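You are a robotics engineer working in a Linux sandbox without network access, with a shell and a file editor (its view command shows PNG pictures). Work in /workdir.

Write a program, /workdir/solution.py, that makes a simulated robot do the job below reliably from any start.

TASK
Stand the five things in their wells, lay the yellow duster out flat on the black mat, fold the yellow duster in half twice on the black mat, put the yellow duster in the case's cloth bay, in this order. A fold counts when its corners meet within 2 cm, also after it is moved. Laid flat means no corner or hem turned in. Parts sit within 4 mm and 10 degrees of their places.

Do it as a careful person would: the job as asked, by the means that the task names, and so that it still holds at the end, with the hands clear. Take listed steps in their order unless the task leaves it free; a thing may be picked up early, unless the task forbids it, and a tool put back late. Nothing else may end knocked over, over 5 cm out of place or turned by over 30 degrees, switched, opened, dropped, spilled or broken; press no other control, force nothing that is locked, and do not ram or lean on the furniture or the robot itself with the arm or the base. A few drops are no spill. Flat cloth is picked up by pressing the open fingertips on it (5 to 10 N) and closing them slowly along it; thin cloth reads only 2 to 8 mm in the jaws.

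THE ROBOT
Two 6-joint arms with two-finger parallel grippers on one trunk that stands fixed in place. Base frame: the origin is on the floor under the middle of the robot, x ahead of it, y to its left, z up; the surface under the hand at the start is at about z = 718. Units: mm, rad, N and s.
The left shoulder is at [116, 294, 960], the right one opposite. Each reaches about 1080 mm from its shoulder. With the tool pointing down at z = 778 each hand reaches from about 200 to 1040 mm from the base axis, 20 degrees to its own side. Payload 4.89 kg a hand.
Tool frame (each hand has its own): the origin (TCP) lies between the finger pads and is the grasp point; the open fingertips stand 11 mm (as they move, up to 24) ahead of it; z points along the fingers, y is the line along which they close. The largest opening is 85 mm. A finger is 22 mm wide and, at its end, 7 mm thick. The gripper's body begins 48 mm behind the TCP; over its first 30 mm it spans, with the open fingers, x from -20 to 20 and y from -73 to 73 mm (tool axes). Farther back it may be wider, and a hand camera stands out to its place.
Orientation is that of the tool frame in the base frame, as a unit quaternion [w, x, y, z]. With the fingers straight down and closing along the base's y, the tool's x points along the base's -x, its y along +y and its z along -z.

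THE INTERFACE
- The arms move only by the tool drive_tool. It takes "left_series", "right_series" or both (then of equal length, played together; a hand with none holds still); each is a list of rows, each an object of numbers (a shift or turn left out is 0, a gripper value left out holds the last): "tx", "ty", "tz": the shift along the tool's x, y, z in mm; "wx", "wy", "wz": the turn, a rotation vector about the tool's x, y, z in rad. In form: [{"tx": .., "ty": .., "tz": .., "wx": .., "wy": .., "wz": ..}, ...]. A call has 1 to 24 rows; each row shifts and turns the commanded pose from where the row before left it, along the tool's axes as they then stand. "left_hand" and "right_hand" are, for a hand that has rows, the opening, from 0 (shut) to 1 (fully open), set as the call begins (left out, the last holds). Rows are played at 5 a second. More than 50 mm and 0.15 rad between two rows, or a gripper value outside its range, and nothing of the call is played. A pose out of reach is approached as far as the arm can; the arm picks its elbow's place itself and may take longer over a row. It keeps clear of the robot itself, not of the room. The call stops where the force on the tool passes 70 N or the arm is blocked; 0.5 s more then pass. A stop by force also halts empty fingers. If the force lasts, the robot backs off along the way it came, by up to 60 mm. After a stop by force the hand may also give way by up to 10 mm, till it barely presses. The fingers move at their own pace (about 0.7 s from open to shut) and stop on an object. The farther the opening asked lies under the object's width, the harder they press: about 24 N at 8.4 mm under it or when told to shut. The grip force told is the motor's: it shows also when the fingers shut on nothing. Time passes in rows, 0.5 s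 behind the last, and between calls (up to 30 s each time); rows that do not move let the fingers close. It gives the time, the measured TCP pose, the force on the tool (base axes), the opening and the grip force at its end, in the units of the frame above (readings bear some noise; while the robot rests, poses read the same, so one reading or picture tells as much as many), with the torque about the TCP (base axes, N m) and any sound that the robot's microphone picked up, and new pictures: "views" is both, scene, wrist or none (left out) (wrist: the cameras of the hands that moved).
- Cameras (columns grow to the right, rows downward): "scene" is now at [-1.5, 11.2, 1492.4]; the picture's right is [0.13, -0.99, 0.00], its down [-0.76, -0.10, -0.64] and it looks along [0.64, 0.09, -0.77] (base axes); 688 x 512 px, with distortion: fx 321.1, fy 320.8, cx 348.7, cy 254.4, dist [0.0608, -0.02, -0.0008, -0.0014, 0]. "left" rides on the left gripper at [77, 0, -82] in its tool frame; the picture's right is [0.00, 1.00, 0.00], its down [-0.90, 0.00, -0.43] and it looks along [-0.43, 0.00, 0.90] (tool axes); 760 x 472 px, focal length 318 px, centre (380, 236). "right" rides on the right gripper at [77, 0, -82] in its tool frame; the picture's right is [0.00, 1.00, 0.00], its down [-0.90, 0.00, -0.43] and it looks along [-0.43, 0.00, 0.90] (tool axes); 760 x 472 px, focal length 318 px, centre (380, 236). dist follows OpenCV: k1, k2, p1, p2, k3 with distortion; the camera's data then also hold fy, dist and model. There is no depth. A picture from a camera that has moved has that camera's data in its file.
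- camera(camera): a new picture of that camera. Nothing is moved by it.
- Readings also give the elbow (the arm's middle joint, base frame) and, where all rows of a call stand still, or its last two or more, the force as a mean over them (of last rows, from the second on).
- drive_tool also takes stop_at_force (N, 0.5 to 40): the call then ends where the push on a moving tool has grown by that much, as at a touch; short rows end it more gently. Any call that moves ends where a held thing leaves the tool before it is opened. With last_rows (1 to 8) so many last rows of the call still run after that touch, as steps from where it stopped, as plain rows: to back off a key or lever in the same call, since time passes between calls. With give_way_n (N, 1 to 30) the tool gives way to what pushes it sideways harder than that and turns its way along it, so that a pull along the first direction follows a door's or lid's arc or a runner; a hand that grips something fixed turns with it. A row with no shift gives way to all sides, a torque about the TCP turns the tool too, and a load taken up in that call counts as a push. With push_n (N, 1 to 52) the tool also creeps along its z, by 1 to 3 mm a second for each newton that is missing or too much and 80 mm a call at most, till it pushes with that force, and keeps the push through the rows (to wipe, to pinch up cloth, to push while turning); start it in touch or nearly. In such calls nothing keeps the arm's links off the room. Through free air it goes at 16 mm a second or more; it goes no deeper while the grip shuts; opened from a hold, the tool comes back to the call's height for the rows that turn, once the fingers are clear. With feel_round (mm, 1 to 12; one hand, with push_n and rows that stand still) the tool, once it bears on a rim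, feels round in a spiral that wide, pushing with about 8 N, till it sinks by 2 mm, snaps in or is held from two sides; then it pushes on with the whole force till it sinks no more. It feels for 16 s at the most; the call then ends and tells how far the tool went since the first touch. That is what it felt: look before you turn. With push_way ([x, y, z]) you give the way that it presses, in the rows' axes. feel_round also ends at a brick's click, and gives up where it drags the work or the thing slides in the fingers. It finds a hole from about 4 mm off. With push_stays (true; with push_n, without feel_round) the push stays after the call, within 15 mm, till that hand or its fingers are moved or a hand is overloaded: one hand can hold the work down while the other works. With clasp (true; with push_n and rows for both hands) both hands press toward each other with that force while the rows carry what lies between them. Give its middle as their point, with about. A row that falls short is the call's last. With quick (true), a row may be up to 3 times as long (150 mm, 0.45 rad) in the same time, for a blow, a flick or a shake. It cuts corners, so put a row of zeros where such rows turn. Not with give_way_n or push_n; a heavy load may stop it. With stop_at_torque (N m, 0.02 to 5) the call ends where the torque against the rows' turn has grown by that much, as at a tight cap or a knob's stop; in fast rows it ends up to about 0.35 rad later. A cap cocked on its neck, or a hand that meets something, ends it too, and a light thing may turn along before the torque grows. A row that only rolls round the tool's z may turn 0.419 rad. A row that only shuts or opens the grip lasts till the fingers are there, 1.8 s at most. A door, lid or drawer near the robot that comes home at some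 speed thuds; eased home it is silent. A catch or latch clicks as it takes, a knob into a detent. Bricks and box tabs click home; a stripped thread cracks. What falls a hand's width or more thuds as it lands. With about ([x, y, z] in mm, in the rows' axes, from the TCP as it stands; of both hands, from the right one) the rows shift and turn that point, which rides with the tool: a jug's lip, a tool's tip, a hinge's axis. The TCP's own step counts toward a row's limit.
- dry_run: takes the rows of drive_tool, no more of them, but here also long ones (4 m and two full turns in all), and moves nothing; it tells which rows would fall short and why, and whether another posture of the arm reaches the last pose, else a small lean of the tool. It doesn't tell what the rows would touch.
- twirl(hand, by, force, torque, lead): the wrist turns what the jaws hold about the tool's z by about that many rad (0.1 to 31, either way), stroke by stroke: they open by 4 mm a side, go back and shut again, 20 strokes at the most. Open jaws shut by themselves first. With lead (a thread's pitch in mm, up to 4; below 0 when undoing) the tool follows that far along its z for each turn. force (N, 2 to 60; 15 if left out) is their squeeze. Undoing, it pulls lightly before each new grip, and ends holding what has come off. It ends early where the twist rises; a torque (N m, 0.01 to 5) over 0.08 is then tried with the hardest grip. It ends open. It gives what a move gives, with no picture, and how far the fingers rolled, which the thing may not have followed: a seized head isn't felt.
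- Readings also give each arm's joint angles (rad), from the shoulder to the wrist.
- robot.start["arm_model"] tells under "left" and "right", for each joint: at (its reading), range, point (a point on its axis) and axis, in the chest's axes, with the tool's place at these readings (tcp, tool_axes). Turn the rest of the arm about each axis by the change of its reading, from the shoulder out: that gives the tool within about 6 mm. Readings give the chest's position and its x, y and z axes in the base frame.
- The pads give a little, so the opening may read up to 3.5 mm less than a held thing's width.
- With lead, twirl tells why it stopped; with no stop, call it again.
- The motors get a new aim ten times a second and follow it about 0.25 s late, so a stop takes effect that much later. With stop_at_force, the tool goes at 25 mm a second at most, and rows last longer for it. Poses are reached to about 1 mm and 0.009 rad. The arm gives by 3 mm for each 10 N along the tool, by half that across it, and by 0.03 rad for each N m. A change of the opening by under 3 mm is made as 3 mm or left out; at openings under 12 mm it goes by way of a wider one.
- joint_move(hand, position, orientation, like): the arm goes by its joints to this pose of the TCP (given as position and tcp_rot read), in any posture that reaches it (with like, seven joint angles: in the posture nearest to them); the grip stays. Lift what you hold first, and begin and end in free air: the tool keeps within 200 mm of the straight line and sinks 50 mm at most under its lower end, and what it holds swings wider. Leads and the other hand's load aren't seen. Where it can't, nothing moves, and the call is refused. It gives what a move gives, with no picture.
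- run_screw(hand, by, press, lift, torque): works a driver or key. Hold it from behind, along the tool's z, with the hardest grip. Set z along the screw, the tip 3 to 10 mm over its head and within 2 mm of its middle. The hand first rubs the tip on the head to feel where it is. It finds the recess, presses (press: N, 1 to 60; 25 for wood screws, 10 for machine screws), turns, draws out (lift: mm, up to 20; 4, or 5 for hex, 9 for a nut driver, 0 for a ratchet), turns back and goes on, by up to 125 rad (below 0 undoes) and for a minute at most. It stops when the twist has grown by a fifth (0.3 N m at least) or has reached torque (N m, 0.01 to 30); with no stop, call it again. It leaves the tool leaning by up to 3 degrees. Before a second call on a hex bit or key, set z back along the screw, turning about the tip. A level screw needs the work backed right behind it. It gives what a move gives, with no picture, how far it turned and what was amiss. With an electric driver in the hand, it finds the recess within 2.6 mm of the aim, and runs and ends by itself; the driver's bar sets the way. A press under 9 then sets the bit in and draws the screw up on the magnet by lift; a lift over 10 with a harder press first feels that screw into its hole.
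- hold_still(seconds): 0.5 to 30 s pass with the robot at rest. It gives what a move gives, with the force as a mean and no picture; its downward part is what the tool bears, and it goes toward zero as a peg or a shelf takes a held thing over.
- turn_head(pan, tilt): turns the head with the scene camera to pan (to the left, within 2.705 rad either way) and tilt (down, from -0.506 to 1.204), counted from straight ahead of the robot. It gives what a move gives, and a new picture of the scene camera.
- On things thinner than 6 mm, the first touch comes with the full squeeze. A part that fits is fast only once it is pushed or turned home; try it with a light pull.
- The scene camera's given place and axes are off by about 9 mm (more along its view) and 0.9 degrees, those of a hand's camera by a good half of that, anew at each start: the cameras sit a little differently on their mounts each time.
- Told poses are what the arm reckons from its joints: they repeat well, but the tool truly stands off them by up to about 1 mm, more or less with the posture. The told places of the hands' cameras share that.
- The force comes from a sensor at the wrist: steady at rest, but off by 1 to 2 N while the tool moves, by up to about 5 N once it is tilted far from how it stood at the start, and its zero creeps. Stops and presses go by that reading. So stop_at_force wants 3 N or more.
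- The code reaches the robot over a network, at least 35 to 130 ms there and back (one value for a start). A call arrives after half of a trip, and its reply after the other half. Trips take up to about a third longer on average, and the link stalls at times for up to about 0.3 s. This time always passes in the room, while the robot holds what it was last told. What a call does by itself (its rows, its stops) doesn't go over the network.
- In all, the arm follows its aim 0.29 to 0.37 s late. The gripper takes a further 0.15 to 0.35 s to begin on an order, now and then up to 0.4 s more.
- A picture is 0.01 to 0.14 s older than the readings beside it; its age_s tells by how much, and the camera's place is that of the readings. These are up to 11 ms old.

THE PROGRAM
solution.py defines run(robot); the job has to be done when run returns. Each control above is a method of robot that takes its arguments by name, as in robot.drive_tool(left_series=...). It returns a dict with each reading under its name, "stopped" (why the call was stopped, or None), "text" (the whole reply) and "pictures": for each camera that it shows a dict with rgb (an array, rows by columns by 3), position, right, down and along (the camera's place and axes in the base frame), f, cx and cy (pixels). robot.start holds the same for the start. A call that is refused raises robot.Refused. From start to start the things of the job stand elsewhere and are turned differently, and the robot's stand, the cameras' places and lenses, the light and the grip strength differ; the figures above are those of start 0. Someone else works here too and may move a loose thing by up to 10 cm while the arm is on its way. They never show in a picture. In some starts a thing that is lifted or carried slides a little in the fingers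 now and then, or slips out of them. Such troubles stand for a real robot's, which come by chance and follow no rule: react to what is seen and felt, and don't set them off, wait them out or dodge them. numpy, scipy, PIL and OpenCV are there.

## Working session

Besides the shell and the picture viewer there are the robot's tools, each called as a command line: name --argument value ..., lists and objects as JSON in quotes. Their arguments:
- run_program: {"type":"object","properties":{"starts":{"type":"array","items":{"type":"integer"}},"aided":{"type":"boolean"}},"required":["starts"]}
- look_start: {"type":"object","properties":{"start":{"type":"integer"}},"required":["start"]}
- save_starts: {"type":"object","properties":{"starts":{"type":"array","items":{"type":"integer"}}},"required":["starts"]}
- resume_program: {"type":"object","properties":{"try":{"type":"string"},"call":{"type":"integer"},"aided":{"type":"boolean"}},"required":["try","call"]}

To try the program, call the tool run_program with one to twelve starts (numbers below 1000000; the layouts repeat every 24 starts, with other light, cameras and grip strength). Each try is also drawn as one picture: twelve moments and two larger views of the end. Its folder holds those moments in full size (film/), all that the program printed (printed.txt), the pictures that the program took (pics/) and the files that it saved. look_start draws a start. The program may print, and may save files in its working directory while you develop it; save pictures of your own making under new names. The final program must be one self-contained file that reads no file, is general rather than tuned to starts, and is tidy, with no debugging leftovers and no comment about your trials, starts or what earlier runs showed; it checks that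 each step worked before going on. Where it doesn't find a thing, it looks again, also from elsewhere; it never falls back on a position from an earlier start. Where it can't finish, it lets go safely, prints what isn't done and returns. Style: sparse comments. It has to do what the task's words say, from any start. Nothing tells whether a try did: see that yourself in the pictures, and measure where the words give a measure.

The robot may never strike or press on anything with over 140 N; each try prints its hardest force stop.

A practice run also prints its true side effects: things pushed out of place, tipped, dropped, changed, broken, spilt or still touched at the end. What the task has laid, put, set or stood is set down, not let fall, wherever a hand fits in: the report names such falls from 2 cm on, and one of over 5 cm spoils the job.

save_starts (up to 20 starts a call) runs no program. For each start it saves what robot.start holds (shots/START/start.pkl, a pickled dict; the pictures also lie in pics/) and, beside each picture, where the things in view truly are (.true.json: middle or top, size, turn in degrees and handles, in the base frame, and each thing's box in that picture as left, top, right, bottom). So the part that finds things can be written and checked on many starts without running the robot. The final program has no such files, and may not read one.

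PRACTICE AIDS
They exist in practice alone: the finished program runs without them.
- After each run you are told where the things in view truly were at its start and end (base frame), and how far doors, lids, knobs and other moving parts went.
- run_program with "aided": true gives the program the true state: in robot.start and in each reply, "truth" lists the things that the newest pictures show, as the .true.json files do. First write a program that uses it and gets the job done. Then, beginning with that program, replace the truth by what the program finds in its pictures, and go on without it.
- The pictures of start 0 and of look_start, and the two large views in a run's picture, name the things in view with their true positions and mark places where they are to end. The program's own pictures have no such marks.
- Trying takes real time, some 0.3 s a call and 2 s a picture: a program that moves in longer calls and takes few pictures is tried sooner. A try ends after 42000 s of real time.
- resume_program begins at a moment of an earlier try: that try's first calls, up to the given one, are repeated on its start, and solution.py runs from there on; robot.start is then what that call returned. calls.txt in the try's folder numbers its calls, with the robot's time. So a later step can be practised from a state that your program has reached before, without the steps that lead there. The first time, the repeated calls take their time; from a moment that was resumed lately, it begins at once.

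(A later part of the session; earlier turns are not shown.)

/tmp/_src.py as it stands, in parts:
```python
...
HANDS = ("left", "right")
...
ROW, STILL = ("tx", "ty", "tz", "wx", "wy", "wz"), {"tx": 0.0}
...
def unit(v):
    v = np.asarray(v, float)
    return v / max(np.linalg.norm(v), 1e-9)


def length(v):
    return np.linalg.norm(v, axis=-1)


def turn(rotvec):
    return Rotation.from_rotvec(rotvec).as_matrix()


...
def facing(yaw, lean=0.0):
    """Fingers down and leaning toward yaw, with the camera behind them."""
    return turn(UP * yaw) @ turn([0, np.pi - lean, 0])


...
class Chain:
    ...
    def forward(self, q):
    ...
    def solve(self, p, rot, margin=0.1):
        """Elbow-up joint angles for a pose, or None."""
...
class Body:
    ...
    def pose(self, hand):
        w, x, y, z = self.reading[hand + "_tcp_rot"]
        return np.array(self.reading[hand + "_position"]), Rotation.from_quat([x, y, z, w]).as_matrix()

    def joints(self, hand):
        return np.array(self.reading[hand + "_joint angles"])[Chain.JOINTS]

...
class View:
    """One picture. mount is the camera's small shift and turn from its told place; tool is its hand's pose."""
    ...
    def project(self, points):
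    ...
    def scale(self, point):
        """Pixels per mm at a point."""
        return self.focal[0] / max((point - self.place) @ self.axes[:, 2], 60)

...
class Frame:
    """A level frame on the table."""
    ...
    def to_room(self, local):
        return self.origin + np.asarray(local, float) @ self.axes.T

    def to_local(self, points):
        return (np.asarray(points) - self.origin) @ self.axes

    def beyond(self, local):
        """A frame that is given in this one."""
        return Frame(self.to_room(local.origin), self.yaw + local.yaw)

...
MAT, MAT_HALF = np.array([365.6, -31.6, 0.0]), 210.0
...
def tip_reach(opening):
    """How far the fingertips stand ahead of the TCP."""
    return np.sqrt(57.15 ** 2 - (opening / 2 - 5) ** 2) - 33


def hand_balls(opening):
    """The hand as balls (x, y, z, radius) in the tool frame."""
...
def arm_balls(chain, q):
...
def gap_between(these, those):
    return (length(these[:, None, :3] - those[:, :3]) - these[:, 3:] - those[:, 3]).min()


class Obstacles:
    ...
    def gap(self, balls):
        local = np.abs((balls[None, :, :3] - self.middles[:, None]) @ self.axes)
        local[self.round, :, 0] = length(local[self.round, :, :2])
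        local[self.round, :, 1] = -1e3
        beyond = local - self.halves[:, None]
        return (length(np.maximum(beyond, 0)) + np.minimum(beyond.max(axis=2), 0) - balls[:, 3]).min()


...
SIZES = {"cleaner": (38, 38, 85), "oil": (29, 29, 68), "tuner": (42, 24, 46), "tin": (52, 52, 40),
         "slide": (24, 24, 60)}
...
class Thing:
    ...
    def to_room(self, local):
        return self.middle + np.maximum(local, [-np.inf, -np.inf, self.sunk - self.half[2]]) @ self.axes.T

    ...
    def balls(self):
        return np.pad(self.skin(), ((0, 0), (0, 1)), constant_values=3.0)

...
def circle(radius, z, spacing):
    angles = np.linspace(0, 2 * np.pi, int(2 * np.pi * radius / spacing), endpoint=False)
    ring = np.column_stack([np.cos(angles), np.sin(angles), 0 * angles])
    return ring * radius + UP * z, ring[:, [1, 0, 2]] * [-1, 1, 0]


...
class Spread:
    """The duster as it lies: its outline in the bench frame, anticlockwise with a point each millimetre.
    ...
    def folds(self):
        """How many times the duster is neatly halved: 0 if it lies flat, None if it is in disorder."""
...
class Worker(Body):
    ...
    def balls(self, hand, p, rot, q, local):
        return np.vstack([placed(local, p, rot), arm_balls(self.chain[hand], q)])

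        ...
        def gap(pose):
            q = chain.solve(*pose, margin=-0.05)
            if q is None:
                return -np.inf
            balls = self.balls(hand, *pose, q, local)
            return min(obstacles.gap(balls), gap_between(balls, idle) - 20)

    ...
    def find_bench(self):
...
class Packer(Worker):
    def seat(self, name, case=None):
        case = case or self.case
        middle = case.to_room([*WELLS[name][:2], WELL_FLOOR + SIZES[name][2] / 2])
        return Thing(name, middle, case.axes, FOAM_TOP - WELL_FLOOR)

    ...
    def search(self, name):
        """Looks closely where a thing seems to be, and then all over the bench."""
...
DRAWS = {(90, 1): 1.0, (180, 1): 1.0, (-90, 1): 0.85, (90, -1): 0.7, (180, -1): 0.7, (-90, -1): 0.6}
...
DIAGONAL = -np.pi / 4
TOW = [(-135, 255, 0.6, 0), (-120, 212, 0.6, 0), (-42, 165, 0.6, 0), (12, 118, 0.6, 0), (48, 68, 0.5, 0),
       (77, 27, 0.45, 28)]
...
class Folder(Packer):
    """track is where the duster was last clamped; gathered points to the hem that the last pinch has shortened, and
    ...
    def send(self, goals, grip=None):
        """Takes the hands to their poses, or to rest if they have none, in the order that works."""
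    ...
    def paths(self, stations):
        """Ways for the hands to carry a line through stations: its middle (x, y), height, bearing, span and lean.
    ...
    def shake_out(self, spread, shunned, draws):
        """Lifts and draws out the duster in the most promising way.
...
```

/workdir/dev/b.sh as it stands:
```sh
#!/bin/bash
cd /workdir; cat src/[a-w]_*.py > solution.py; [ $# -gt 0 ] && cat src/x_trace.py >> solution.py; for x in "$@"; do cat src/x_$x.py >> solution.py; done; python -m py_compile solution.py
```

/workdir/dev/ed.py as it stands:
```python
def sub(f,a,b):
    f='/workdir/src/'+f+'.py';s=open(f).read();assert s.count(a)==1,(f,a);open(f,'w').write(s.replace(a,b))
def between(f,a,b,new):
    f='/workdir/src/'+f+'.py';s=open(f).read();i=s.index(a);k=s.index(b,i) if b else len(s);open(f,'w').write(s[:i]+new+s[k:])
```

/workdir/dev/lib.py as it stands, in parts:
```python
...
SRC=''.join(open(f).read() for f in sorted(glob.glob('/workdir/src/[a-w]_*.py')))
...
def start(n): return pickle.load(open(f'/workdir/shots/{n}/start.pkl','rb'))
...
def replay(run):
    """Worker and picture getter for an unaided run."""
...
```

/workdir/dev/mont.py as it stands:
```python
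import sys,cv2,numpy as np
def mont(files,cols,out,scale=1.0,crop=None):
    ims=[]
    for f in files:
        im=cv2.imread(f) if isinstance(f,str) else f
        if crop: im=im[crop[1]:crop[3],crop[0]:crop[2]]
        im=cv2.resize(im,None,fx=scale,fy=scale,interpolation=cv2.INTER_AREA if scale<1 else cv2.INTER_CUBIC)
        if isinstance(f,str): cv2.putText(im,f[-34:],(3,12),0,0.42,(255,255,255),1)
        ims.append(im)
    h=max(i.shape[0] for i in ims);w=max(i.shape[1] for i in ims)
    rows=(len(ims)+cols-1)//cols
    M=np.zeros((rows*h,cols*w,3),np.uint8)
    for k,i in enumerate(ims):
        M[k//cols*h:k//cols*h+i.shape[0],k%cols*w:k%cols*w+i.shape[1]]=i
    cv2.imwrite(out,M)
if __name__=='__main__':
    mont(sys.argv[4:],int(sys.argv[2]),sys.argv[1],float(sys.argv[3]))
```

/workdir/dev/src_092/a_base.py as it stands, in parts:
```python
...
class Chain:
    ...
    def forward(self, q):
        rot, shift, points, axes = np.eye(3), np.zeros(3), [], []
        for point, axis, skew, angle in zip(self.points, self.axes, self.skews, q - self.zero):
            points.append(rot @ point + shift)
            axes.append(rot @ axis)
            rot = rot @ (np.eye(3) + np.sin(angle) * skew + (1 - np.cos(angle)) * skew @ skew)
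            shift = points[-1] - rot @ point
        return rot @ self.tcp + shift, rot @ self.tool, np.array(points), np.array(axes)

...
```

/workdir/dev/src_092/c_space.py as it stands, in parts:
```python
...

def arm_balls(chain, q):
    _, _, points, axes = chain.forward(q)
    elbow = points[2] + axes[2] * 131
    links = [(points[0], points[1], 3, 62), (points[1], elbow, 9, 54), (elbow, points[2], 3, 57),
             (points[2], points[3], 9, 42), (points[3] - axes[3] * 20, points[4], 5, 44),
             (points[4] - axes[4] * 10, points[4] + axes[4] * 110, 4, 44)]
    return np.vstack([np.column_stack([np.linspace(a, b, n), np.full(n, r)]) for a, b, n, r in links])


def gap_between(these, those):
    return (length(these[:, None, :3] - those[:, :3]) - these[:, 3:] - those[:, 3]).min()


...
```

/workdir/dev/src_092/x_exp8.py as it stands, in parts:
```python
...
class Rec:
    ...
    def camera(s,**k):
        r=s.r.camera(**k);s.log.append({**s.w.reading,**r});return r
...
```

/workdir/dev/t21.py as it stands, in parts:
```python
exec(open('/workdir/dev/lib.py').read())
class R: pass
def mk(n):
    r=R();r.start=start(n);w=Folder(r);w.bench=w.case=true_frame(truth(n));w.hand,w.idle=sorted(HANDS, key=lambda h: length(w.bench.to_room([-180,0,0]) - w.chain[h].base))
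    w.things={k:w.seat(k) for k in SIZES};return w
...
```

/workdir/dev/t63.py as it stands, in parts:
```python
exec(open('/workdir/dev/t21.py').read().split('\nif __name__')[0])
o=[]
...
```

View /workdir/dev/m1.png

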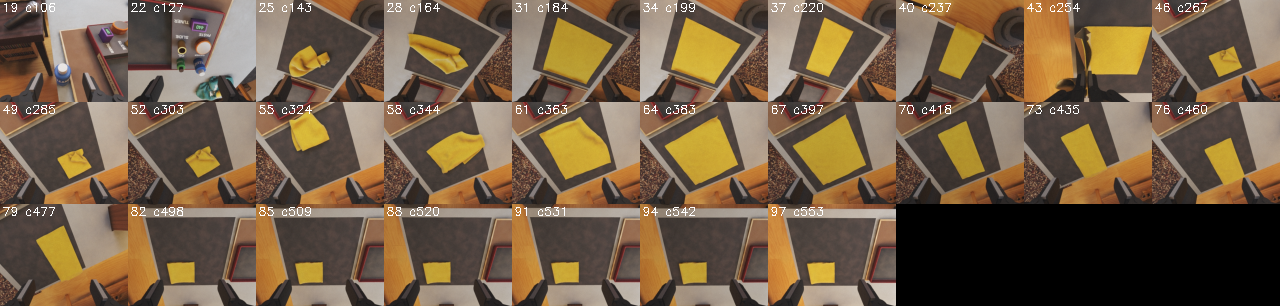

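```bash
cd /workdir; cat > dev/t51.py <<'EOF'
exec(open('/workdir/dev/lib.py').read())
w,pic=replay('092_start5003');self=w
chain, obstacles, rest = self.chain[self.hand], self.obstacles(), self.rest(self.idle)
frame=self.case.beyond(Frame([0, 0, 0], DIAGONAL))
for splay, roll in itertools.product((0, 0.2, -0.2, 0.6, -0.6), (0, np.pi)):
  print(splay,roll)
  for x,height,lean,opening in TOW[:3]+TOW[-1:]:
    axes = frame.axes @ turn([0, lean, 0])
    rot = axes @ turn([splay, 0, 0]) @ facing(np.pi / 2 + roll)
    p = frame.to_room([x, 0, height]) - rot[:, 2] * tip_reach(opening) - axes[:, 0] * opening / 2
    q = chain.solve(p, rot,-1)
    print('   ',x,length((p-chain.base)[:2]).round(),rot[:,2]@frame.axes,q,q is not None and obstacles.gap(self.balls(self.hand, p, rot, q, hand_balls(opening))).round())
print(chain.range)
EOF
python dev/t51.py; cat dev/t21.py | head -20
```

```text
0 0
    -135 1044.0 [-0.56  0.   -0.83] None False
    -120 1029.0 [-0.56  0.   -0.83] [ 0.18  1.35  0.11  2.06  1.64 -1.46] 166.0
    -42 954.0 [-0.56  0.   -0.83] [ 0.19  1.01  0.91  2.52  1.65 -1.45] 140.0
    77 855.0 [-0.43  0.   -0.9 ] [ 0.21  0.97  1.29  2.71  1.64 -1.43] 7.0
0 3.141592653589793
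    -135 1044.0 [-0.56 -0.   -0.83] None False
    -120 1029.0 [-0.56 -0.   -0.83] [0.18 1.35 0.11 2.06 1.64 1.68] 166.0
    -42 954.0 [-0.56 -0.   -0.83] [0.19 1.01 0.91 2.52 1.65 1.69] 140.0
    77 855.0 [-0.43 -0.   -0.9 ] [0.21 0.97 1.29 2.71 1.64 1.71] 7.0
0.2 0
    -135 1043.0 [-0.55  0.2  -0.81] None False
    -120 1028.0 [-0.55  0.2  -0.81] [ 0.12  1.25  0.34  2.19  1.41 -1.51] 165.0
    -42 953.0 [-0.55  0.2  -0.81] [ 0.13  0.99  0.97  2.57  1.41 -1.51] 141.0
    77 854.0 [-0.43  0.2  -0.88] [ 0.13  0.96  1.34  2.77  1.41 -1.49] 6.0
0.2 3.141592653589793
    -135 1043.0 [-0.55  0.2  -0.81] None False
    -120 1028.0 [-0.55  0.2  -0.81] [0.12 1.25 0.34 2.19 1.41 1.63] 165.0
    -42 953.0 [-0.55  0.2  -0.81] [0.13 0.99 0.97 2.57 1.41 1.63] 141.0
    77 854.0 [-0.43  0.2  -0.88] [0.13 0.96 1.34 2.77 1.41 1.65] 6.0
-0.2 0
    -135 1045.0 [-0.55 -0.2  -0.81] None False
    -120 1031.0 [-0.55 -0.2  -0.81] None False
    -42 955.0 [-0.55 -0.2  -0.81] [ 0.25  1.07  0.8   2.43  1.88 -1.39] 138.0
    77 856.0 [-0.43 -0.2  -0.88] [ 0.27  1.01  1.21  2.62  1.86 -1.36] 6.0
-0.2 3.141592653589793
    -135 1045.0 [-0.55 -0.2  -0.81] None False
    -120 1031.0 [-0.55 -0.2  -0.81] None False
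    -42 955.0 [-0.55 -0.2  -0.81] [0.25 1.07 0.8  2.43 1.88 1.75] 138.0
    77 856.0 [-0.43 -0.2  -0.88] [0.27 1.01 1.21 2.62 1.86 1.78] 6.0
0.6 0
    -135 1043.0 [-0.47  0.56 -0.68] None False
    -120 1028.0 [-0.47  0.56 -0.68] [ 0.01  1.29  0.33  2.19  0.95 -1.61] 162.0
    -42 953.0 [-0.47  0.56 -0.68] [ 0.    1.04  0.97  2.58  0.95 -1.62] 133.0
    77 853.0 [-0.36  0.56 -0.74] [-0.    1.01  1.35  2.78  0.95 -1.63] 1.0
0.6 3.141592653589793
    -135 1043.0 [-0.47  0.56 -0.68] None False
    -120 1028.0 [-0.47  0.56 -0.68] [0.01 1.29 0.33 2.19 0.95 1.53] 162.0
    -42 953.0 [-0.47  0.56 -0.68] [0.   1.04 0.97 2.58 0.95 1.52] 138.0
    77 853.0 [-0.36  0.56 -0.74] [-0.    1.01  1.35  2.78  0.95  1.52] 1.0
-0.6 0
    -135 1049.0 [-0.47 -0.56 -0.68] None False
    -120 1035.0 [-0.47 -0.56 -0.68] None False
    -42 960.0 [-0.47 -0.56 -0.68] [ 0.36  1.31  0.37  2.06  2.32 -1.22] 135.0
    77 860.0 [-0.36 -0.56 -0.74] [ 0.39  1.15  0.96  2.31  2.28 -1.17] 2.0
-0.6 3.141592653589793
    -135 1049.0 [-0.47 -0.56 -0.68] None False
    -120 1035.0 [-0.47 -0.56 -0.68] None False
    -42 960.0 [-0.47 -0.56 -0.68] [0.36 1.31 0.37 2.06 2.32 1.92] 132.0
    77 860.0 [-0.36 -0.56 -0.74] [0.39 1.15 0.96 2.31 2.28 1.97] 2.0
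[[-2.97  2.97]
 [-1.66  1.95]
 [ 0.03  2.86]
 [-1.15  4.76]
 [-2.97  2.97]
 [-3.05  3.05]]
exec(open('/workdir/dev/lib.py').read())
class R: pass
def mk(n):
    r=R();r.start=start(n);w=Folder(r);w.bench=w.case=true_frame(truth(n));w.hand,w.idle=sorted(HANDS, key=lambda h: length(w.bench.to_room([-180,0,0]) - w.chain[h].base))
    w.things={k:w.seat(k) for k in SIZES};return w
def best(w,row,splay):
    b=-99
    for sides in((-1,1),(1,-1)):
        for P in itertools.product(*(w.hand_paths(h,s,splay,[row]) for h,s in zip(HANDS,sides))):
            b=max(b,gap_between(*[w.balls(h,*p[0],hand_balls(0)) for h,p in zip(HANDS,P)]))
    return b
if __name__=='__main__':
  W=[mk(n) for n in STARTS]
  for h in HANDS: c=W[0].chain[h];print(h,((c.points-c.base)@c.axes[1]).round())
  for name,(x,y,h,a) in dict(right=(272,0,120,90),right_b=(272,80,120,90),right_f=(272,-80,120,90),mid90=(0,40,26,90),left90=(-100,20,42,90),front=(0,-296,120,0),front_l=(-60,-296,120,0),front_r=(80,-296,120,0),mid0=(0,0,26,0)).items():
    for sp in(0.1,0.2,0.3,0.4):
        print(name,sp,np.percentile([best(w,(MAT[0]+x,MAT[1]+y,h,np.radians(a),116,0),sp) for w in W],[3,10,25,50,90]).round())
```

```bash
cd /workdir; cat > solution.py <<'EOF'
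def run(robot):
    print(robot.start["text"][:1500]); print(robot.start["stopped"])
    for c in ("scene","left","right"): robot.camera(camera=c)
EOF
cat > dev/t52.py <<'EOF'
exec(open('/workdir/dev/lib.py').read())
w,pic=replay('092_start5008');print(w.hand,w.bench.to_local(w.chain['left'].base),w.bench.to_local(w.chain['right'].base),w.n)
w.things={k:w.seat(k) for k in SIZES}
calls=[int(l.split()[0]) for l in open('runs/092_start5008/calls.txt') if 'camera' in l];i=calls.index(157)
S=Spread([pic(i+k) for k in range(3)],w.bench,w.white);print(S.folds(),S.middle,S.share)
def shift(P,*a):
    for h in P:
        print(h)
        for p,r in P[h]: print(p.round(),w.bench.to_local(p).round(),w.chain[h].solve(p,r))
    return []
w.shift=shift;w.shake_out(S,[],dict(DRAWS))
EOF
python dev/t52.py
```

```text
left [ 524.62 -505.79  232.04] [1144.66   60.9   232.04] 43
None [313.74  -4.76   0.  ] 0.5589921894683799
left
[621. 149. 754.] [346.  92.  26.] [ 0.19  0.69  1.68  2.2   1.46 -2.56]
[622. 149. 777.] [346.  92.  49.] [ 0.19  0.65  1.66  2.13  1.45 -2.57]
[623. 150. 801.] [344.  92.  73.] [ 0.17  0.65  1.58  1.97  1.41 -2.6 ]
[625. 150. 824.] [343.  93.  96.] [ 0.15  0.66  1.5   1.8   1.37 -2.63]
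[624. 161. 852.] [335.  85. 124.] [ 0.13  0.62  1.48  1.73  1.36 -2.65]
[623. 172. 879.] [328.  77. 151.] [ 0.11  0.58  1.47  1.67  1.37 -2.67]
[622. 182. 907.] [320.  70. 179.] [ 0.1   0.54  1.45  1.62  1.38 -2.68]
[621. 193. 935.] [313.  62. 207.] [ 0.08  0.51  1.43  1.56  1.38 -2.7 ]
[621. 204. 963.] [306.  54. 235.] [ 0.07  0.48  1.4   1.49  1.39 -2.71]
[620. 215. 990.] [299.  46. 262.] [ 0.05  0.45  1.36  1.43  1.39 -2.73]
[ 619.  225. 1018.] [291.  38. 290.] [ 0.03  0.43  1.32  1.37  1.4  -2.74]
[ 618.  236. 1046.] [284.  30. 318.] [ 0.02  0.41  1.28  1.3   1.41 -2.76]
[ 617.  247. 1073.] [277.  22. 346.] [ 0.    0.4   1.22  1.23  1.41 -2.77]
[ 616.  258. 1101.] [269.  14. 373.] [-0.02  0.39  1.17  1.16  1.42 -2.79]
[ 590.  275. 1103.] [273. -17. 375.] [-0.05  0.31  1.27  1.19  1.41 -2.78]
[ 565.  293. 1105.] [278. -47. 377.] [-0.09  0.23  1.36  1.2   1.41 -2.78]
[ 539.  310. 1107.] [282. -78. 379.] [-0.13  0.16  1.45  1.21  1.41 -2.78]
[ 513.  328. 1109.] [ 287. -109.  381.] [-0.18  0.09  1.52  1.22  1.41 -2.78]
[ 487.  345. 1111.] [ 291. -140.  383.] [-0.23  0.01  1.59  1.21  1.42 -2.79]
[ 461.  363. 1113.] [ 296. -171.  385.] [-0.29 -0.06  1.66  1.21  1.42 -2.8 ]
[ 435.  380. 1115.] [ 301. -202.  387.] [-0.35 -0.13  1.71  1.19  1.43 -2.82]
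[ 409.  397. 1117.] [ 306. -233.  389.] [-0.43 -0.19  1.76  1.17  1.44 -2.85]
[ 382.  414. 1119.] [ 312. -264.  391.] [-0.51 -0.26  1.81  1.14  1.46 -2.88]
[ 356.  431. 1121.] [ 317. -295.  393.] [-0.6  -0.33  1.85  1.11  1.48 -2.93]
[ 359.  428. 1093.] [ 317. -290.  365.] [-0.58 -0.32  1.92  1.19  1.47 -2.91]
[ 363.  424. 1065.] [ 317. -285.  337.] [-0.57 -0.31  1.98  1.27  1.47 -2.9 ]
[ 367.  421. 1036.] [ 317. -280.  308.] [-0.55 -0.29  2.04  1.35  1.46 -2.89]
[ 370.  417. 1008.] [ 317. -275.  280.] [-0.54 -0.26  2.1   1.43  1.45 -2.88]
[382. 407. 984.] [ 317. -259.  256.] [-0.5  -0.22  2.13  1.51  1.44 -2.84]
[394. 396. 960.] [ 317. -243.  232.] [-0.46 -0.16  2.16  1.6   1.42 -2.8 ]
[406. 385. 936.] [ 317. -227.  208.] [-0.42 -0.11  2.18  1.68  1.41 -2.76]
[418. 374. 912.] [ 317. -211.  184.] [-0.38 -0.04  2.19  1.77  1.39 -2.73]
[429. 363. 888.] [ 317. -195.  160.] [-0.35  0.03  2.2   1.85  1.38 -2.7 ]
[447. 347. 873.] [ 317. -171.  145.] [-0.3   0.1   2.18  1.91  1.36 -2.65]
[465. 331. 858.] [ 317. -147.  130.] [-0.25  0.17  2.15  1.96  1.35 -2.61]
[483. 315. 843.] [ 317. -123.  115.] [-0.21  0.23  2.12  2.    1.33 -2.56]
[500. 299. 828.] [317. -99. 100.] [-0.17  0.3   2.08  2.04  1.32 -2.53]
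[517. 282. 813.] [318. -75.  85.] [-0.12  0.35  2.06  2.14  1.34 -2.46]
[538. 263. 808.] [318. -47.  80.] [-0.07  0.4   2.01  2.16  1.34 -2.41]
[558. 244. 802.] [319. -19.  74.] [-0.02  0.45  1.95  2.18  1.34 -2.36]
[578. 224. 797.] [319.   9.  69.] [ 0.02  0.49  1.89  2.19  1.35 -2.32]
[599. 205. 792.] [320.  36.  64.] [ 0.05  0.54  1.83  2.19  1.36 -2.28]
[619. 186. 786.] [320.  64.  59.] [ 0.09  0.59  1.76  2.2   1.37 -2.24]
[639. 167. 781.] [320.  92.  53.] [ 0.12  0.64  1.69  2.19  1.38 -2.2 ]
[659. 148. 776.] [321. 120.  48.] [ 0.15  0.69  1.61  2.19  1.39 -2.17]
right
[486.  92. 754.] [479.  30.  26.] [0.7  0.7  1.79 2.69 1.63 0.29]
[486.  92. 777.] [480.  30.  49.] [0.7  0.66 1.8  2.67 1.63 0.29]
[484.  91. 801.] [481.  29.  73.] [0.71 0.61 1.86 2.76 1.66 0.3 ]
[483.  90. 824.] [483.  29.  96.] [0.72 0.57 1.91 2.86 1.7  0.3 ]
[481. 101. 852.] [476.  21. 124.] [0.74 0.53 1.88 2.81 1.71 0.31]
[481. 112. 879.] [468.  13. 151.] [0.75 0.5  1.84 2.73 1.71 0.33]
[480. 122. 907.] [461.   5. 179.] [0.77 0.47 1.79 2.66 1.72 0.34]
[479. 133. 935.] [454.  -3. 207.] [0.78 0.44 1.74 2.58 1.72 0.35]
[478. 144. 963.] [447. -11. 235.] [0.8  0.43 1.68 2.5  1.73 0.37]
[477. 155. 990.] [439. -19. 262.] [0.81 0.41 1.62 2.43 1.73 0.38]
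[ 476.  165. 1018.] [432. -27. 290.] [0.82 0.4  1.56 2.35 1.74 0.39]
[ 475.  176. 1046.] [425. -35. 318.] [0.84 0.4  1.49 2.27 1.74 0.4 ]
[ 474.  187. 1073.] [417. -43. 346.] [0.85 0.4  1.41 2.19 1.75 0.41]
[ 473.  197. 1101.] [410. -51. 373.] [0.86 0.41 1.33 2.12 1.75 0.43]
[ 450.  209. 1103.] [417. -75. 375.] [0.89 0.4  1.33 2.12 1.75 0.42]
[ 428.  221. 1105.] [ 423. -100.  377.] [0.92 0.4  1.34 2.12 1.75 0.41]
[ 405.  232. 1107.] [ 430. -124.  379.] [0.96 0.39 1.34 2.12 1.74 0.4 ]
[ 383.  244. 1109.] [ 436. -149.  381.] [0.99 0.39 1.33 2.11 1.74 0.39]
[ 361.  256. 1111.] [ 443. -173.  383.] [1.02 0.39 1.33 2.11 1.73 0.38]
[ 339.  268. 1113.] [ 449. -198.  385.] [1.06 0.4  1.32 2.1  1.73 0.37]
[ 317.  280. 1115.] [ 455. -222.  387.] [1.09 0.4  1.3  2.1  1.73 0.36]
[ 295.  292. 1117.] [ 461. -246.  389.] [1.12 0.41 1.28 2.09 1.72 0.35]
[ 273.  304. 1119.] [ 466. -271.  391.] [1.15 0.42 1.26 2.08 1.72 0.34]
[ 251.  317. 1121.] [ 472. -295.  393.] [1.19 0.44 1.24 2.07 1.71 0.33]
[ 255.  313. 1093.] [ 472. -290.  365.] [1.18 0.44 1.31 2.15 1.71 0.32]
[ 259.  310. 1065.] [ 472. -285.  337.] [1.17 0.45 1.37 2.22 1.71 0.31]
[ 262.  306. 1036.] [ 472. -280.  308.] [1.16 0.46 1.43 2.29 1.7  0.31]
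[ 266.  303. 1008.] [ 472. -275.  280.] [1.16 0.48 1.48 2.36 1.7  0.3 ]
[278. 292. 984.] [ 472. -259.  256.] [1.13 0.49 1.53 2.42 1.69 0.28]
[290. 282. 960.] [ 472. -243.  232.] [1.11 0.5  1.59 2.49 1.68 0.26]
[301. 271. 936.] [ 472. -227.  208.] [1.08 0.51 1.64 2.56 1.67 0.23]
[313. 260. 912.] [ 472. -211.  184.] [1.06 0.53 1.68 2.62 1.66 0.21]
[325. 249. 888.] [ 472. -195.  160.] [1.03 0.55 1.72 2.68 1.65 0.19]
[343. 233. 873.] [ 472. -171.  145.] [1.   0.56 1.76 2.73 1.64 0.15]
[360. 217. 858.] [ 472. -147.  130.] [0.96 0.57 1.79 2.78 1.62 0.12]
[378. 201. 843.] [ 472. -123.  115.] [0.92 0.58 1.83 2.83 1.61 0.08]
[396. 184. 828.] [472. -99. 100.] [0.88 0.6  1.85 2.87 1.59 0.04]
[414. 169. 813.] [471. -75.  85.] [0.83 0.62 1.83 2.81 1.57 0.  ]
[435. 150. 808.] [470. -47.  80.] [ 0.79  0.62  1.84  2.8   1.56 -0.04]
[456. 132. 802.] [470. -19.  74.] [ 0.74  0.62  1.84  2.78  1.54 -0.09]
[477. 113. 797.] [470.   9.  69.] [ 0.69  0.63  1.83  2.76  1.53 -0.13]
[498.  95. 792.] [469.  36.  64.] [ 0.65  0.63  1.83  2.73  1.52 -0.17]
[518.  76. 786.] [469.  64.  59.] [ 0.61  0.64  1.81  2.71  1.51 -0.22]
[539.  58. 781.] [468.  92.  53.] [ 0.56  0.66  1.8   2.68  1.51 -0.26]
[560.  39. 776.] [468. 120.  48.] [ 0.52  0.67  1.77  2.65  1.51 -0.3 ]
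```

resume_program --try "092_start5008" --call 170

```text
start 5008: the program ran to its end; ended at 397 s after 3 calls; force stops 0; side effects: care duster is still touched; picture: runs/094_start5008/film.png
truly, at the start (base frame, mm): brass slide middle [701.0, 764.0, 758.0], turned -124.0 degrees; fret paste tin middle [648.0, 701.0, 754.0], turned -43.0 degrees; pocket tuner middle [825.0, 829.0, 751.0], turned 135.0 degrees; gloss cleaner bottle middle [621.0, 602.0, 783.0], turned -57.0 degrees; string oil bottle middle [632.0, 517.0, 774.0], turned 33.0 degrees; yellow duster middle [502.0, 203.0, 746.0], its own corners [[440.0, 157.0, 729.0], [512.0, 220.0, 729.0], [618.0, 251.0, 729.0], [478.0, 132.0, 730.0]], 28% lying open; black mat top [517.0, 217.0, 728.0], turned 48.0 degrees; case's cloth bay top [788.0, 465.0, 745.0], turned -132.0 degrees; coiled lead middle [803.0, -49.0, 1288.0], turned -132.0 degrees; coiled lead middle [816.0, -182.0, 1138.0], turned -42.0 degrees
truly, at the end (base frame, mm): brass slide middle [876.0, 580.0, 782.0], turned -145.0 degrees; fret paste tin middle [924.0, 633.0, 772.0], turned -55.0 degrees; pocket tuner middle [854.0, 655.0, 775.0], turned 48.0 degrees; gloss cleaner bottle middle [983.0, 583.0, 795.0], turned -106.0 degrees; string oil bottle middle [935.0, 531.0, 786.0], turned 95.0 degrees; yellow duster middle [331.0, 404.0, 974.0], its own corners [[268.0, 334.0, 814.0], [393.0, 455.0, 810.0], [420.0, 471.0, 1027.0], [249.0, 306.0, 1121.0]], 14% lying open; black mat top [517.0, 217.0, 728.0], turned 48.0 degrees; case's cloth bay top [788.0, 465.0, 745.0], turned -132.0 degrees
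time_s: 397.2
left_position: [355.3, 431.1, 1122.2]
left_tcp_rot: [0.085, 0.895, 0.395, -0.19]
left_force: [-1.1, -0.5, -1.3]
left_ft_torque: [-0.06, -0.06, -0.03]
left_width: 2.6
left_grip_force: 33.9
left_joint angles: [-0.599, -0.33, 0.0, 1.847, 1.108, 1.473, -2.929]
left_elbow: [-50.0, 337.0, 1362.1]
right_position: [255.6, 312.9, 1120.6]
right_tcp_rot: [0.19, -0.391, 0.897, 0.086]
right_force: [0.0, -0.5, -0.4]
right_ft_torque: [0.13, -0.08, -0.01]
right_width: 2.6
right_grip_force: 34.0
right_joint angles: [1.176, 0.429, 0.0, 1.253, 2.08, 1.707, 0.328]
right_elbow: [122.1, -254.1, 1346.0]
right hand out of reach, approached as far as the arm can: row 1 (row 1: the arm would meet the other arm; short by 6.0 mm and 0.0 rad)
left joints allow a turn about the tool's z of: [0.0, -5.934]
right joints allow a turn about the tool's z of: [2.618, -3.316]
chest position: [-0.1, -0.1, 959.9]
chest axes: [[1.0, 0.0, 0.0], [0.0, 1.0, 0.0], [0.0, 0.0, 1.0]]
head pan, tilt: [0.374, 0.888]
None
```

```bash
cd /workdir; cat >> dev/t52.py <<'EOF'
def shift(P,*a):
    for k in range(18,28):
        B=[w.balls(h,*P[h][k],w.chain[h].solve(*P[h][k]),hand_balls(50)) for h in P]
        G=length(B[0][:,None,:3]-B[1][:,:3])-B[0][:,3:]-B[1][:,3];i,j=np.unravel_index(G.argmin(),G.shape);print('##',k,G.min().round(),i-len(hand_balls(50)),j-len(hand_balls(50)),B[0][i],B[1][j])
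    return []
w.shift=shift;w.shake_out(S,[],dict(DRAWS))
EOF
python dev/t52.py | grep '##'; grep -h "would meet" runs/0[6-9]*/trace.txt | cut -c1-200 | head -20; grep -l "would meet" runs/0*/trace.txt
```

```text
## 18 119.0 -50 -28 [ 492.    313.47 1098.42    3.7 ] [ 389.07  240.85 1098.42    3.7 ]
## 19 119.0 -50 -28 [ 467.26  331.03 1100.42    3.7 ] [ 367.56  254.03 1100.42    3.7 ]
## 20 119.0 -50 -28 [ 442.39  348.55 1102.42    3.7 ] [ 346.11  267.32 1102.42    3.7 ]
## 21 119.0 -50 -28 [ 417.4   366.04 1104.42    3.7 ] [ 324.72  280.73 1104.42    3.7 ]
## 22 113.0 5 -32 [  70.96  343.14 1062.53   54.  ] [ 227.66  319.87 1148.69   13.  ]
## 23 94.0 5 -32 [  72.36  340.75 1060.53   54.  ] [ 205.33  330.22 1150.69   13.  ]
## 24 84.0 5 -31 [  71.81  340.95 1060.75   54.  ] [ 194.2   325.46 1147.05   13.  ]
## 25 71.0 2 -42 [134.15 303.57 959.9   62.  ] [ 237.23  329.11 1045.24    3.7 ]
## 26 59.0 2 -42 [132.56 302.58 959.9   62.  ] [ 240.92  325.74 1016.91    3.7 ]
## 27 44.0 2 -32 [130.98 301.61 959.9   62.  ] [ 220.09  316.73 1037.38   13.  ]
194 t444/631    SHORT left hand out of reach, approached as far as the arm can: row 6 (row 6: the arm would meet the robot's body; short by 1.0 mm and 0.14 rad)
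330 t752/1063    SHORT left hand out of reach, approached as far as the arm can: row 2 (row 2: the arm would meet the robot's body; short by 5.0 mm and 0.0 rad)
331 t729/940    SHORT left hand out of reach, approached as far as the arm can: row 2 (row 2: the arm would meet the robot's body; short by 7.0 mm and 0.0 rad)
332 t731/946    SHORT left hand out of reach, approached as far as the arm can: row 1 (row 1: the arm would meet the robot's body; short by 10.0 mm and 0.0 rad)
333 t732/951    SHORT left hand out of reach, approached as far as the arm can: row 1 (row 1: the arm would meet the robot's body; short by 8.0 mm and 0.0 rad)
604 t1327/1779    SHORT left hand out of reach, approached as far as the arm can: row 1 (row 1: the arm would meet the robot's body; short by 7.0 mm and 0.0 rad)
334 t828/1396    SHORT left hand out of reach, approached as far as the arm can: row 8 (row 8: the arm would meet the robot's body; short by 1.0 mm and 0.122 rad)
runs/027_start107/trace.txt
runs/037_start119/trace.txt
runs/051_start1002/trace.txt
runs/052_start3002/trace.txt
runs/086_start4000/trace.txt
runs/086_start4001/trace.txt
runs/087_start4011/trace.txt
runs/089_start4018/trace.txt
```

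```bash
cd /workdir; cat >> dev/t52.py <<'EOF'
Q={'left':[-0.599, -0.33, 1.847, 1.108, 1.473, -2.929],'right':[1.176, 0.429, 1.253, 2.08, 1.707, 0.328]}
B=[]
for h in Q:
    p,rot,pts,ax=w.chain[h].forward(np.array(Q[h]));print('%%',h,p.round(),rot[:,2],pts.round().tolist());B.append(w.balls(h,p,rot,np.array(Q[h]),hand_balls(2)))
G=length(B[0][:,None,:3]-B[1][:,:3])-B[0][:,3:]-B[1][:,3]
for k in np.argsort(G.ravel())[:6]:
    i,j=np.unravel_index(k,G.shape);print('%%',G[i,j].round(),i-len(hand_balls(50)),j-len(hand_balls(50)),B[0][i],B[1][j])
EOF
python dev/t52.py | grep '%%'; ls runs/094_start5008/pics
```

```text
%% left [ 355.  431. 1122.] [-0.27 -0.3  -0.91] [[60.0, 420.0, 960.0], [138.0, 306.0, 960.0], [-50.0, 336.0, 1362.0], [273.0, 557.0, 1383.0], [345.0, 452.0, 1383.0], [394.0, 474.0, 1252.0]]
%% right [ 256.  312. 1121.] [ 0.27  0.3  -0.91] [[60.0, -420.0, 960.0], [-67.0, -367.0, 960.0], [121.0, -254.0, 1346.0], [271.0, 105.0, 1303.0], [154.0, 154.0, 1303.0], [217.0, 270.0, 1250.0]]
%% 106.0 5 -2 [  72.31  340.59 1060.41   54.  ] [ 180.33  230.95 1172.99   31.  ]
%% 106.0 5 -31 [  72.31  340.59 1060.41   54.  ] [ 209.19  318.78 1164.14   13.  ]
%% 106.0 6 -30 [  39.62  357.93 1110.67   54.  ] [ 189.96  317.48 1195.74   17.  ]
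%% 110.0 5 -30 [  72.31  340.59 1060.41   54.  ] [ 189.96  317.48 1195.74   17.  ]
%% 114.0 5 -32 [  72.31  340.59 1060.41   54.  ] [ 228.6   311.03 1147.11   13.  ]
%% 115.0 6 -2 [  39.62  357.93 1110.67   54.  ] [ 180.33  230.95 1172.99   31.  ]
207_scene.json
207_scene.png
208_left.json
208_left.png
209_right.json
209_right.png
```

View /workdir/runs/094_start5008/film.png

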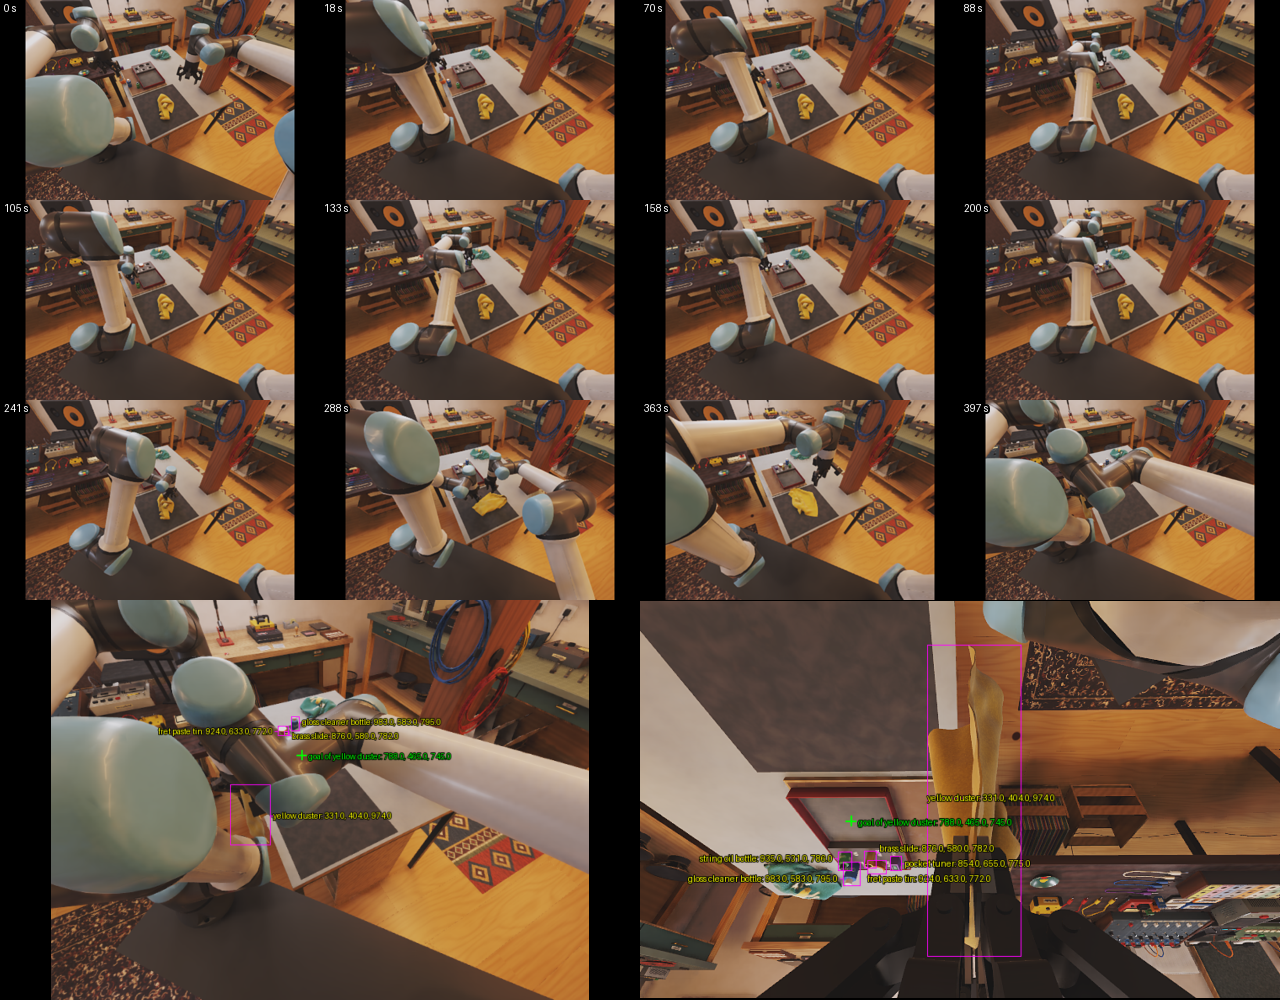

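```bash
cd /workdir; cat > dev/t53.py <<'EOF'
exec(open('/workdir/dev/t21.py').read().split('\nif __name')[0])
w=mk(5008);p=json.load(open('runs/094_start5008/pics/207_scene.json'));p={**start(5008)['pictures']['scene'],**p};p['rgb']=cv2.imread('runs/094_start5008/pics/207_scene.png');v=View(p)
Q={'left':[-0.599, -0.33, 1.847, 1.108, 1.473, -2.929],'right':[1.176, 0.429, 1.253, 2.08, 1.707, 0.328]}
ims=[]
for k in(0,1):
    if k: exec(SRC[SRC.index('def arm_balls'):SRC.index('def gap_between')].replace('axes[2] * 131','axes[2] * ((points[1] - points[2]) @ axes[2])'))
    im=p['rgb'].copy();B=[]
    for h in Q:
        B.append(arm_balls(w.chain[h],np.array(Q[h])))
        for b in B[-1]: cv2.circle(im,np.int32(v.project(b[:3])),int(b[3]*v.scale(b[:3])),(0,255,0) if h=='left' else (255,255,0))
    ims.append(im[:,:560]);print(gap_between(*B))
cv2.imwrite('dev/m1.png',np.hstack(ims))
EOF
python dev/t53.py
```

```text
175.17923077205364
43.19319911955694
```

View /workdir/dev/m1.png

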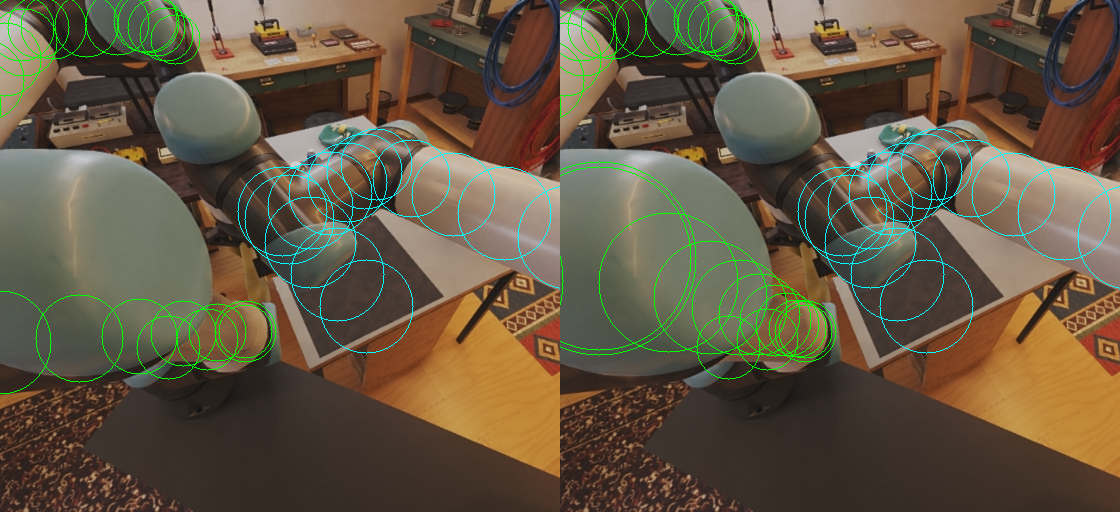

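```bash
cd /workdir; cat > /tmp/e.py <<'EOF'
exec(open('dev/ed.py').read())
sub('c_space','''    _, _, points, axes = chain.forward(q)
    elbow = points[2] + axes[2] * 131
''','''    p, rot, points = chain.forward(q)
    across, out = unit(points[1] - points[0]), unit(p - rot[:, 2] * chain.hand - points[4])
    elbow = points[2] + across * 131
''')
sub('c_space','''(points[3] - axes[3] * 20, points[4], 5, 44),
             (points[4] - axes[4] * 10, points[4] + axes[4] * 110, 4, 44)]''','''(points[3] - across * 20, points[4], 5, 44),
             (points[4] - out * 10, points[4] + out * 110, 4, 44)]''')
sub('a_base','rot, shift, points, axes = np.eye(3), np.zeros(3), [], []','rot, shift, points = np.eye(3), np.zeros(3), []')
sub('a_base','''            axes.append(rot @ axis)
''','')
sub('a_base','for point, axis, skew, angle in zip(self.points, self.axes, self.skews, q - self.zero):','for point, skew, angle in zip(self.points, self.skews, q - self.zero):')
sub('a_base',', np.array(points), np.array(axes)',', np.array(points)')
EOF
python /tmp/e.py; grep -n "forward(" src/[a-w]_*.py
cat > src/x_dry.py <<'EOF'
import re
def run(robot):
    w=Folder(robot);w.find_bench();w.case=w.bench;w.hand,w.idle=HANDS;rng=np.random.default_rng(int(w.bench.origin[0]));out=[];t0=time.time()
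    while len(out)<45 and time.time()-t0<600:
        row=np.array([MAT[0]+rng.uniform(-150,280),MAT[1]+rng.uniform(-280,150),rng.uniform(130,400),rng.uniform(0,np.pi),rng.uniform(100,260),rng.choice([0,0,.5,-.5])])
        P=next(w.paths([row]),None)
        if not P: continue
        try: w.send({h:p[0] for h,p in P.items()},0)
        except Trouble: continue
        B={h:w.balls(h,*w.pose(h),w.joints(h),hand_balls(0)) for h in HANDS}
        def near(a,b):
            G=length(a[:,None,:3]-b[:,:3])-a[:,3:]-b[:,3];return G.min(),*np.unravel_index(G.argmin(),G.shape)
        g,i,j=near(B['left'],B['right']);p,rot=w.pose('right');nh=len(hand_balls(0))
        for d in unit(B['left'][i,:3]-B['right'][j,:3]),unit(B['left'][nh+11,:3]-B['right'][-1,:3]):
            r=robot.dry_run(right_series=[dict(zip(ROW,(rot.T@d*(8+g/24)).tolist()))]*24)
            m=re.search(r'row (\d+): the arm would meet the other arm; short by ([\d.]+)',r['text'])
            if not out: print(r['text'][:300])
            if m:
                q=p+d*((8+g/24)*int(m[1])-float(m[2]));s=w.chain['right'].solve(q,rot,-1)
                if s is not None:
                    a=near(B['left'],w.balls('right',q,rot,s,hand_balls(0)));out.append((round(a[0]),int(a[1]-nh),int(a[2]-nh)))
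            else: out.append((999,))
    print(sorted(o for o in out if o[0]<999))
EOF
dev/b.sh dry
```

```text
src/a_base.py:100:    def forward(self, q):
src/c_space.py:53:    p, rot, points = chain.forward(q)
src/f_job.py:53:                p, rot = chain.forward(first + (last - first) * share)[:2]
```

run_program --starts '[5008,5003]' --aided true

```text
start 5008: the program ran to its end; ended at 246 s after 115 calls; force stops 0; side effects: none; picture: runs/095_start5008/film.png
truly, at the start (base frame, mm): brass slide middle [701.0, 764.0, 758.0], turned -124.0 degrees; fret paste tin middle [648.0, 701.0, 754.0], turned -43.0 degrees; pocket tuner middle [825.0, 829.0, 751.0], turned 135.0 degrees; gloss cleaner bottle middle [621.0, 602.0, 783.0], turned -57.0 degrees; string oil bottle middle [632.0, 517.0, 774.0], turned 33.0 degrees; yellow duster middle [502.0, 203.0, 746.0], its own corners [[440.0, 157.0, 729.0], [512.0, 220.0, 729.0], [618.0, 251.0, 729.0], [478.0, 132.0, 730.0]], 28% lying open; black mat top [517.0, 217.0, 728.0], turned 48.0 degrees; case's cloth bay top [788.0, 465.0, 745.0], turned -132.0 degrees; coiled lead middle [803.0, -49.0, 1288.0], turned -132.0 degrees; coiled lead middle [816.0, -182.0, 1138.0], turned -42.0 degrees
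truly, at the end (base frame, mm): brass slide middle [701.0, 764.0, 758.0], turned -124.0 degrees; fret paste tin middle [648.0, 701.0, 754.0], turned -43.0 degrees; pocket tuner middle [825.0, 829.0, 751.0], turned 135.0 degrees; gloss cleaner bottle middle [621.0, 602.0, 783.0], turned -57.0 degrees; string oil bottle middle [632.0, 517.0, 774.0], turned 33.0 degrees; yellow duster middle [502.0, 203.0, 746.0], its own corners [[440.0, 157.0, 729.0], [512.0, 220.0, 729.0], [618.0, 251.0, 729.0], [478.0, 132.0, 730.0]], 28% lying open; black mat top [517.0, 217.0, 728.0], turned 48.0 degrees; case's cloth bay top [788.0, 465.0, 745.0], turned -132.0 degrees; coiled lead middle [816.0, -182.0, 1138.0], turned -42.0 degrees; care case job board middle [792.0, 556.0, 734.0], turned -132.0 degrees; coiled lead middle [803.0, -49.0, 1288.0], turned -132.0 degrees; care case middle [835.0, 517.0, 756.0], turned -132.0 degrees
right hand would fall short: row 5, 6, 7, 8, 9, 10, 11, 12, 13, 14, 15, 16, 17, 18, 19, 20, 21, 22, 23, 24 (row 5: the arm would meet the other arm; short by 10.0 mm and 0.0 rad; no clear posture reaches the last pose from here; it does with the tool turned by [0.384, 0.332, -0.105] rad about the ba
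[(-25, -6, -6), (-24, -6, -6), (-23, -6, -6), (-22, -6, -6), (-20, 32, 32), (-19, 32, 32), (-18, 29, 32), (-18, 29, 32), (-18, 32, 32), (-18, 32, 32), (-17, 29, 32), (-17, 32, 29), (-16, 31, 32), (-16, 32, 30), (-16, 32, 32), (-15, 29, 32), (-15, 32, 30), (-14, 32, 30), (-13, 8, -2), (-13, 29, 32), (-12, 29, 32), (-12, 32, 29), (-12, 32, 32), (-9, 28, 32), (-7, 29, -4), (-7, 32, 29), (2, 32, 29), (3, 7, -2), (9, 32, 29), (10, 5, -35), (11, 7, -30), (12, 28, -6), (15, 6, -30), (22, 4, -30), (24, 5, -35), (25, 2, -36), (46, 9, 32), (46, 10, 29)]

start 5003: the program ran to its end; ended at 258 s after 116 calls; force stops 0; side effects: none; picture: runs/095_start5003/film.png
truly, at the start (base frame, mm): brass slide middle [876.0, 408.0, 753.0], turned 139.0 degrees; fret paste tin middle [868.0, 312.0, 755.0], turned -162.0 degrees; pocket tuner middle [701.0, 190.0, 758.0], turned -37.0 degrees; gloss cleaner bottle middle [819.0, 368.0, 765.0], turned -143.0 degrees; string oil bottle middle [940.0, 491.0, 749.0], turned 9.0 degrees; yellow duster middle [711.0, -66.0, 739.0], its own corners [[636.0, -86.0, 724.0], [718.0, -59.0, 729.0], [862.0, -46.0, 724.0], [670.0, -164.0, 724.0]], 32% lying open; black mat top [646.0, -92.0, 723.0], turned 42.0 degrees; case's cloth bay top [939.0, 128.0, 740.0], turned -138.0 degrees
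truly, at the end (base frame, mm): brass slide middle [876.0, 408.0, 753.0], turned 139.0 degrees; fret paste tin middle [868.0, 312.0, 755.0], turned -162.0 degrees; pocket tuner middle [701.0, 190.0, 758.0], turned -37.0 degrees; gloss cleaner bottle middle [819.0, 368.0, 765.0], turned -143.0 degrees; string oil bottle middle [940.0, 491.0, 749.0], turned 9.0 degrees; yellow duster middle [711.0, -66.0, 739.0], its own corners [[636.0, -86.0, 724.0], [718.0, -59.0, 729.0], [862.0, -46.0, 724.0], [670.0, -164.0, 724.0]], 32% lying open; black mat top [646.0, -92.0, 723.0], turned 42.0 degrees; case's cloth bay top [939.0, 128.0, 740.0], turned -138.0 degrees; coiled lead middle [904.0, -385.0, 1283.0], turned -138.0 degrees; coiled lead middle [904.0, -519.0, 1133.0], turned -48.0 degrees; care case job board middle [952.0, 218.0, 729.0], turned -138.0 degrees; coiled lead middle [1038.0, -533.0, 1233.0], turned 42.0 degrees; care case middle [991.0, 175.0, 751.0], turned -138.0 degrees
right hand would fall short: row 9, 10, 11, 12, 13, 14, 15, 16, 17, 18, 19, 20, 21, 22, 23, 24 (row 9: the arm would meet the other arm; short by 8.0 mm and 0.0 rad; no clear posture reaches the last pose from here)
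[(-26, -5, -6), (-25, -6, -6), (-24, -6, -6), (-24, -6, -6), (-22, 32, 30), (-19, 32, 31), (-18, -6, -6), (-18, 31, 32), (-18, 32, 32), (-17, -8, -5), (-17, 29, 32), (-17, 32, 30), (-16, 30, 32), (-16, 31, 32), (-16, 32, 30), (-16, 32, 31), (-16, 32, 32), (-15, 32, 28), (-15, 32, 30), (-15, 32, 32), (-14, 31, 32), (-14, 32, 29), (-14, 32, 30), (-14, 32, 32), (-14, 32, 32), (-14, 32, 32), (-13, -6, -6), (-13, 32, -3), (-12, -5, -13), (-11, 32, 29), (-11, 32, 32), (-8, 29, 32), (-2, -5, -6), (6, 29, -6), (21, 12, 32), (24, 10, -35), (32, 12, 32)]
```

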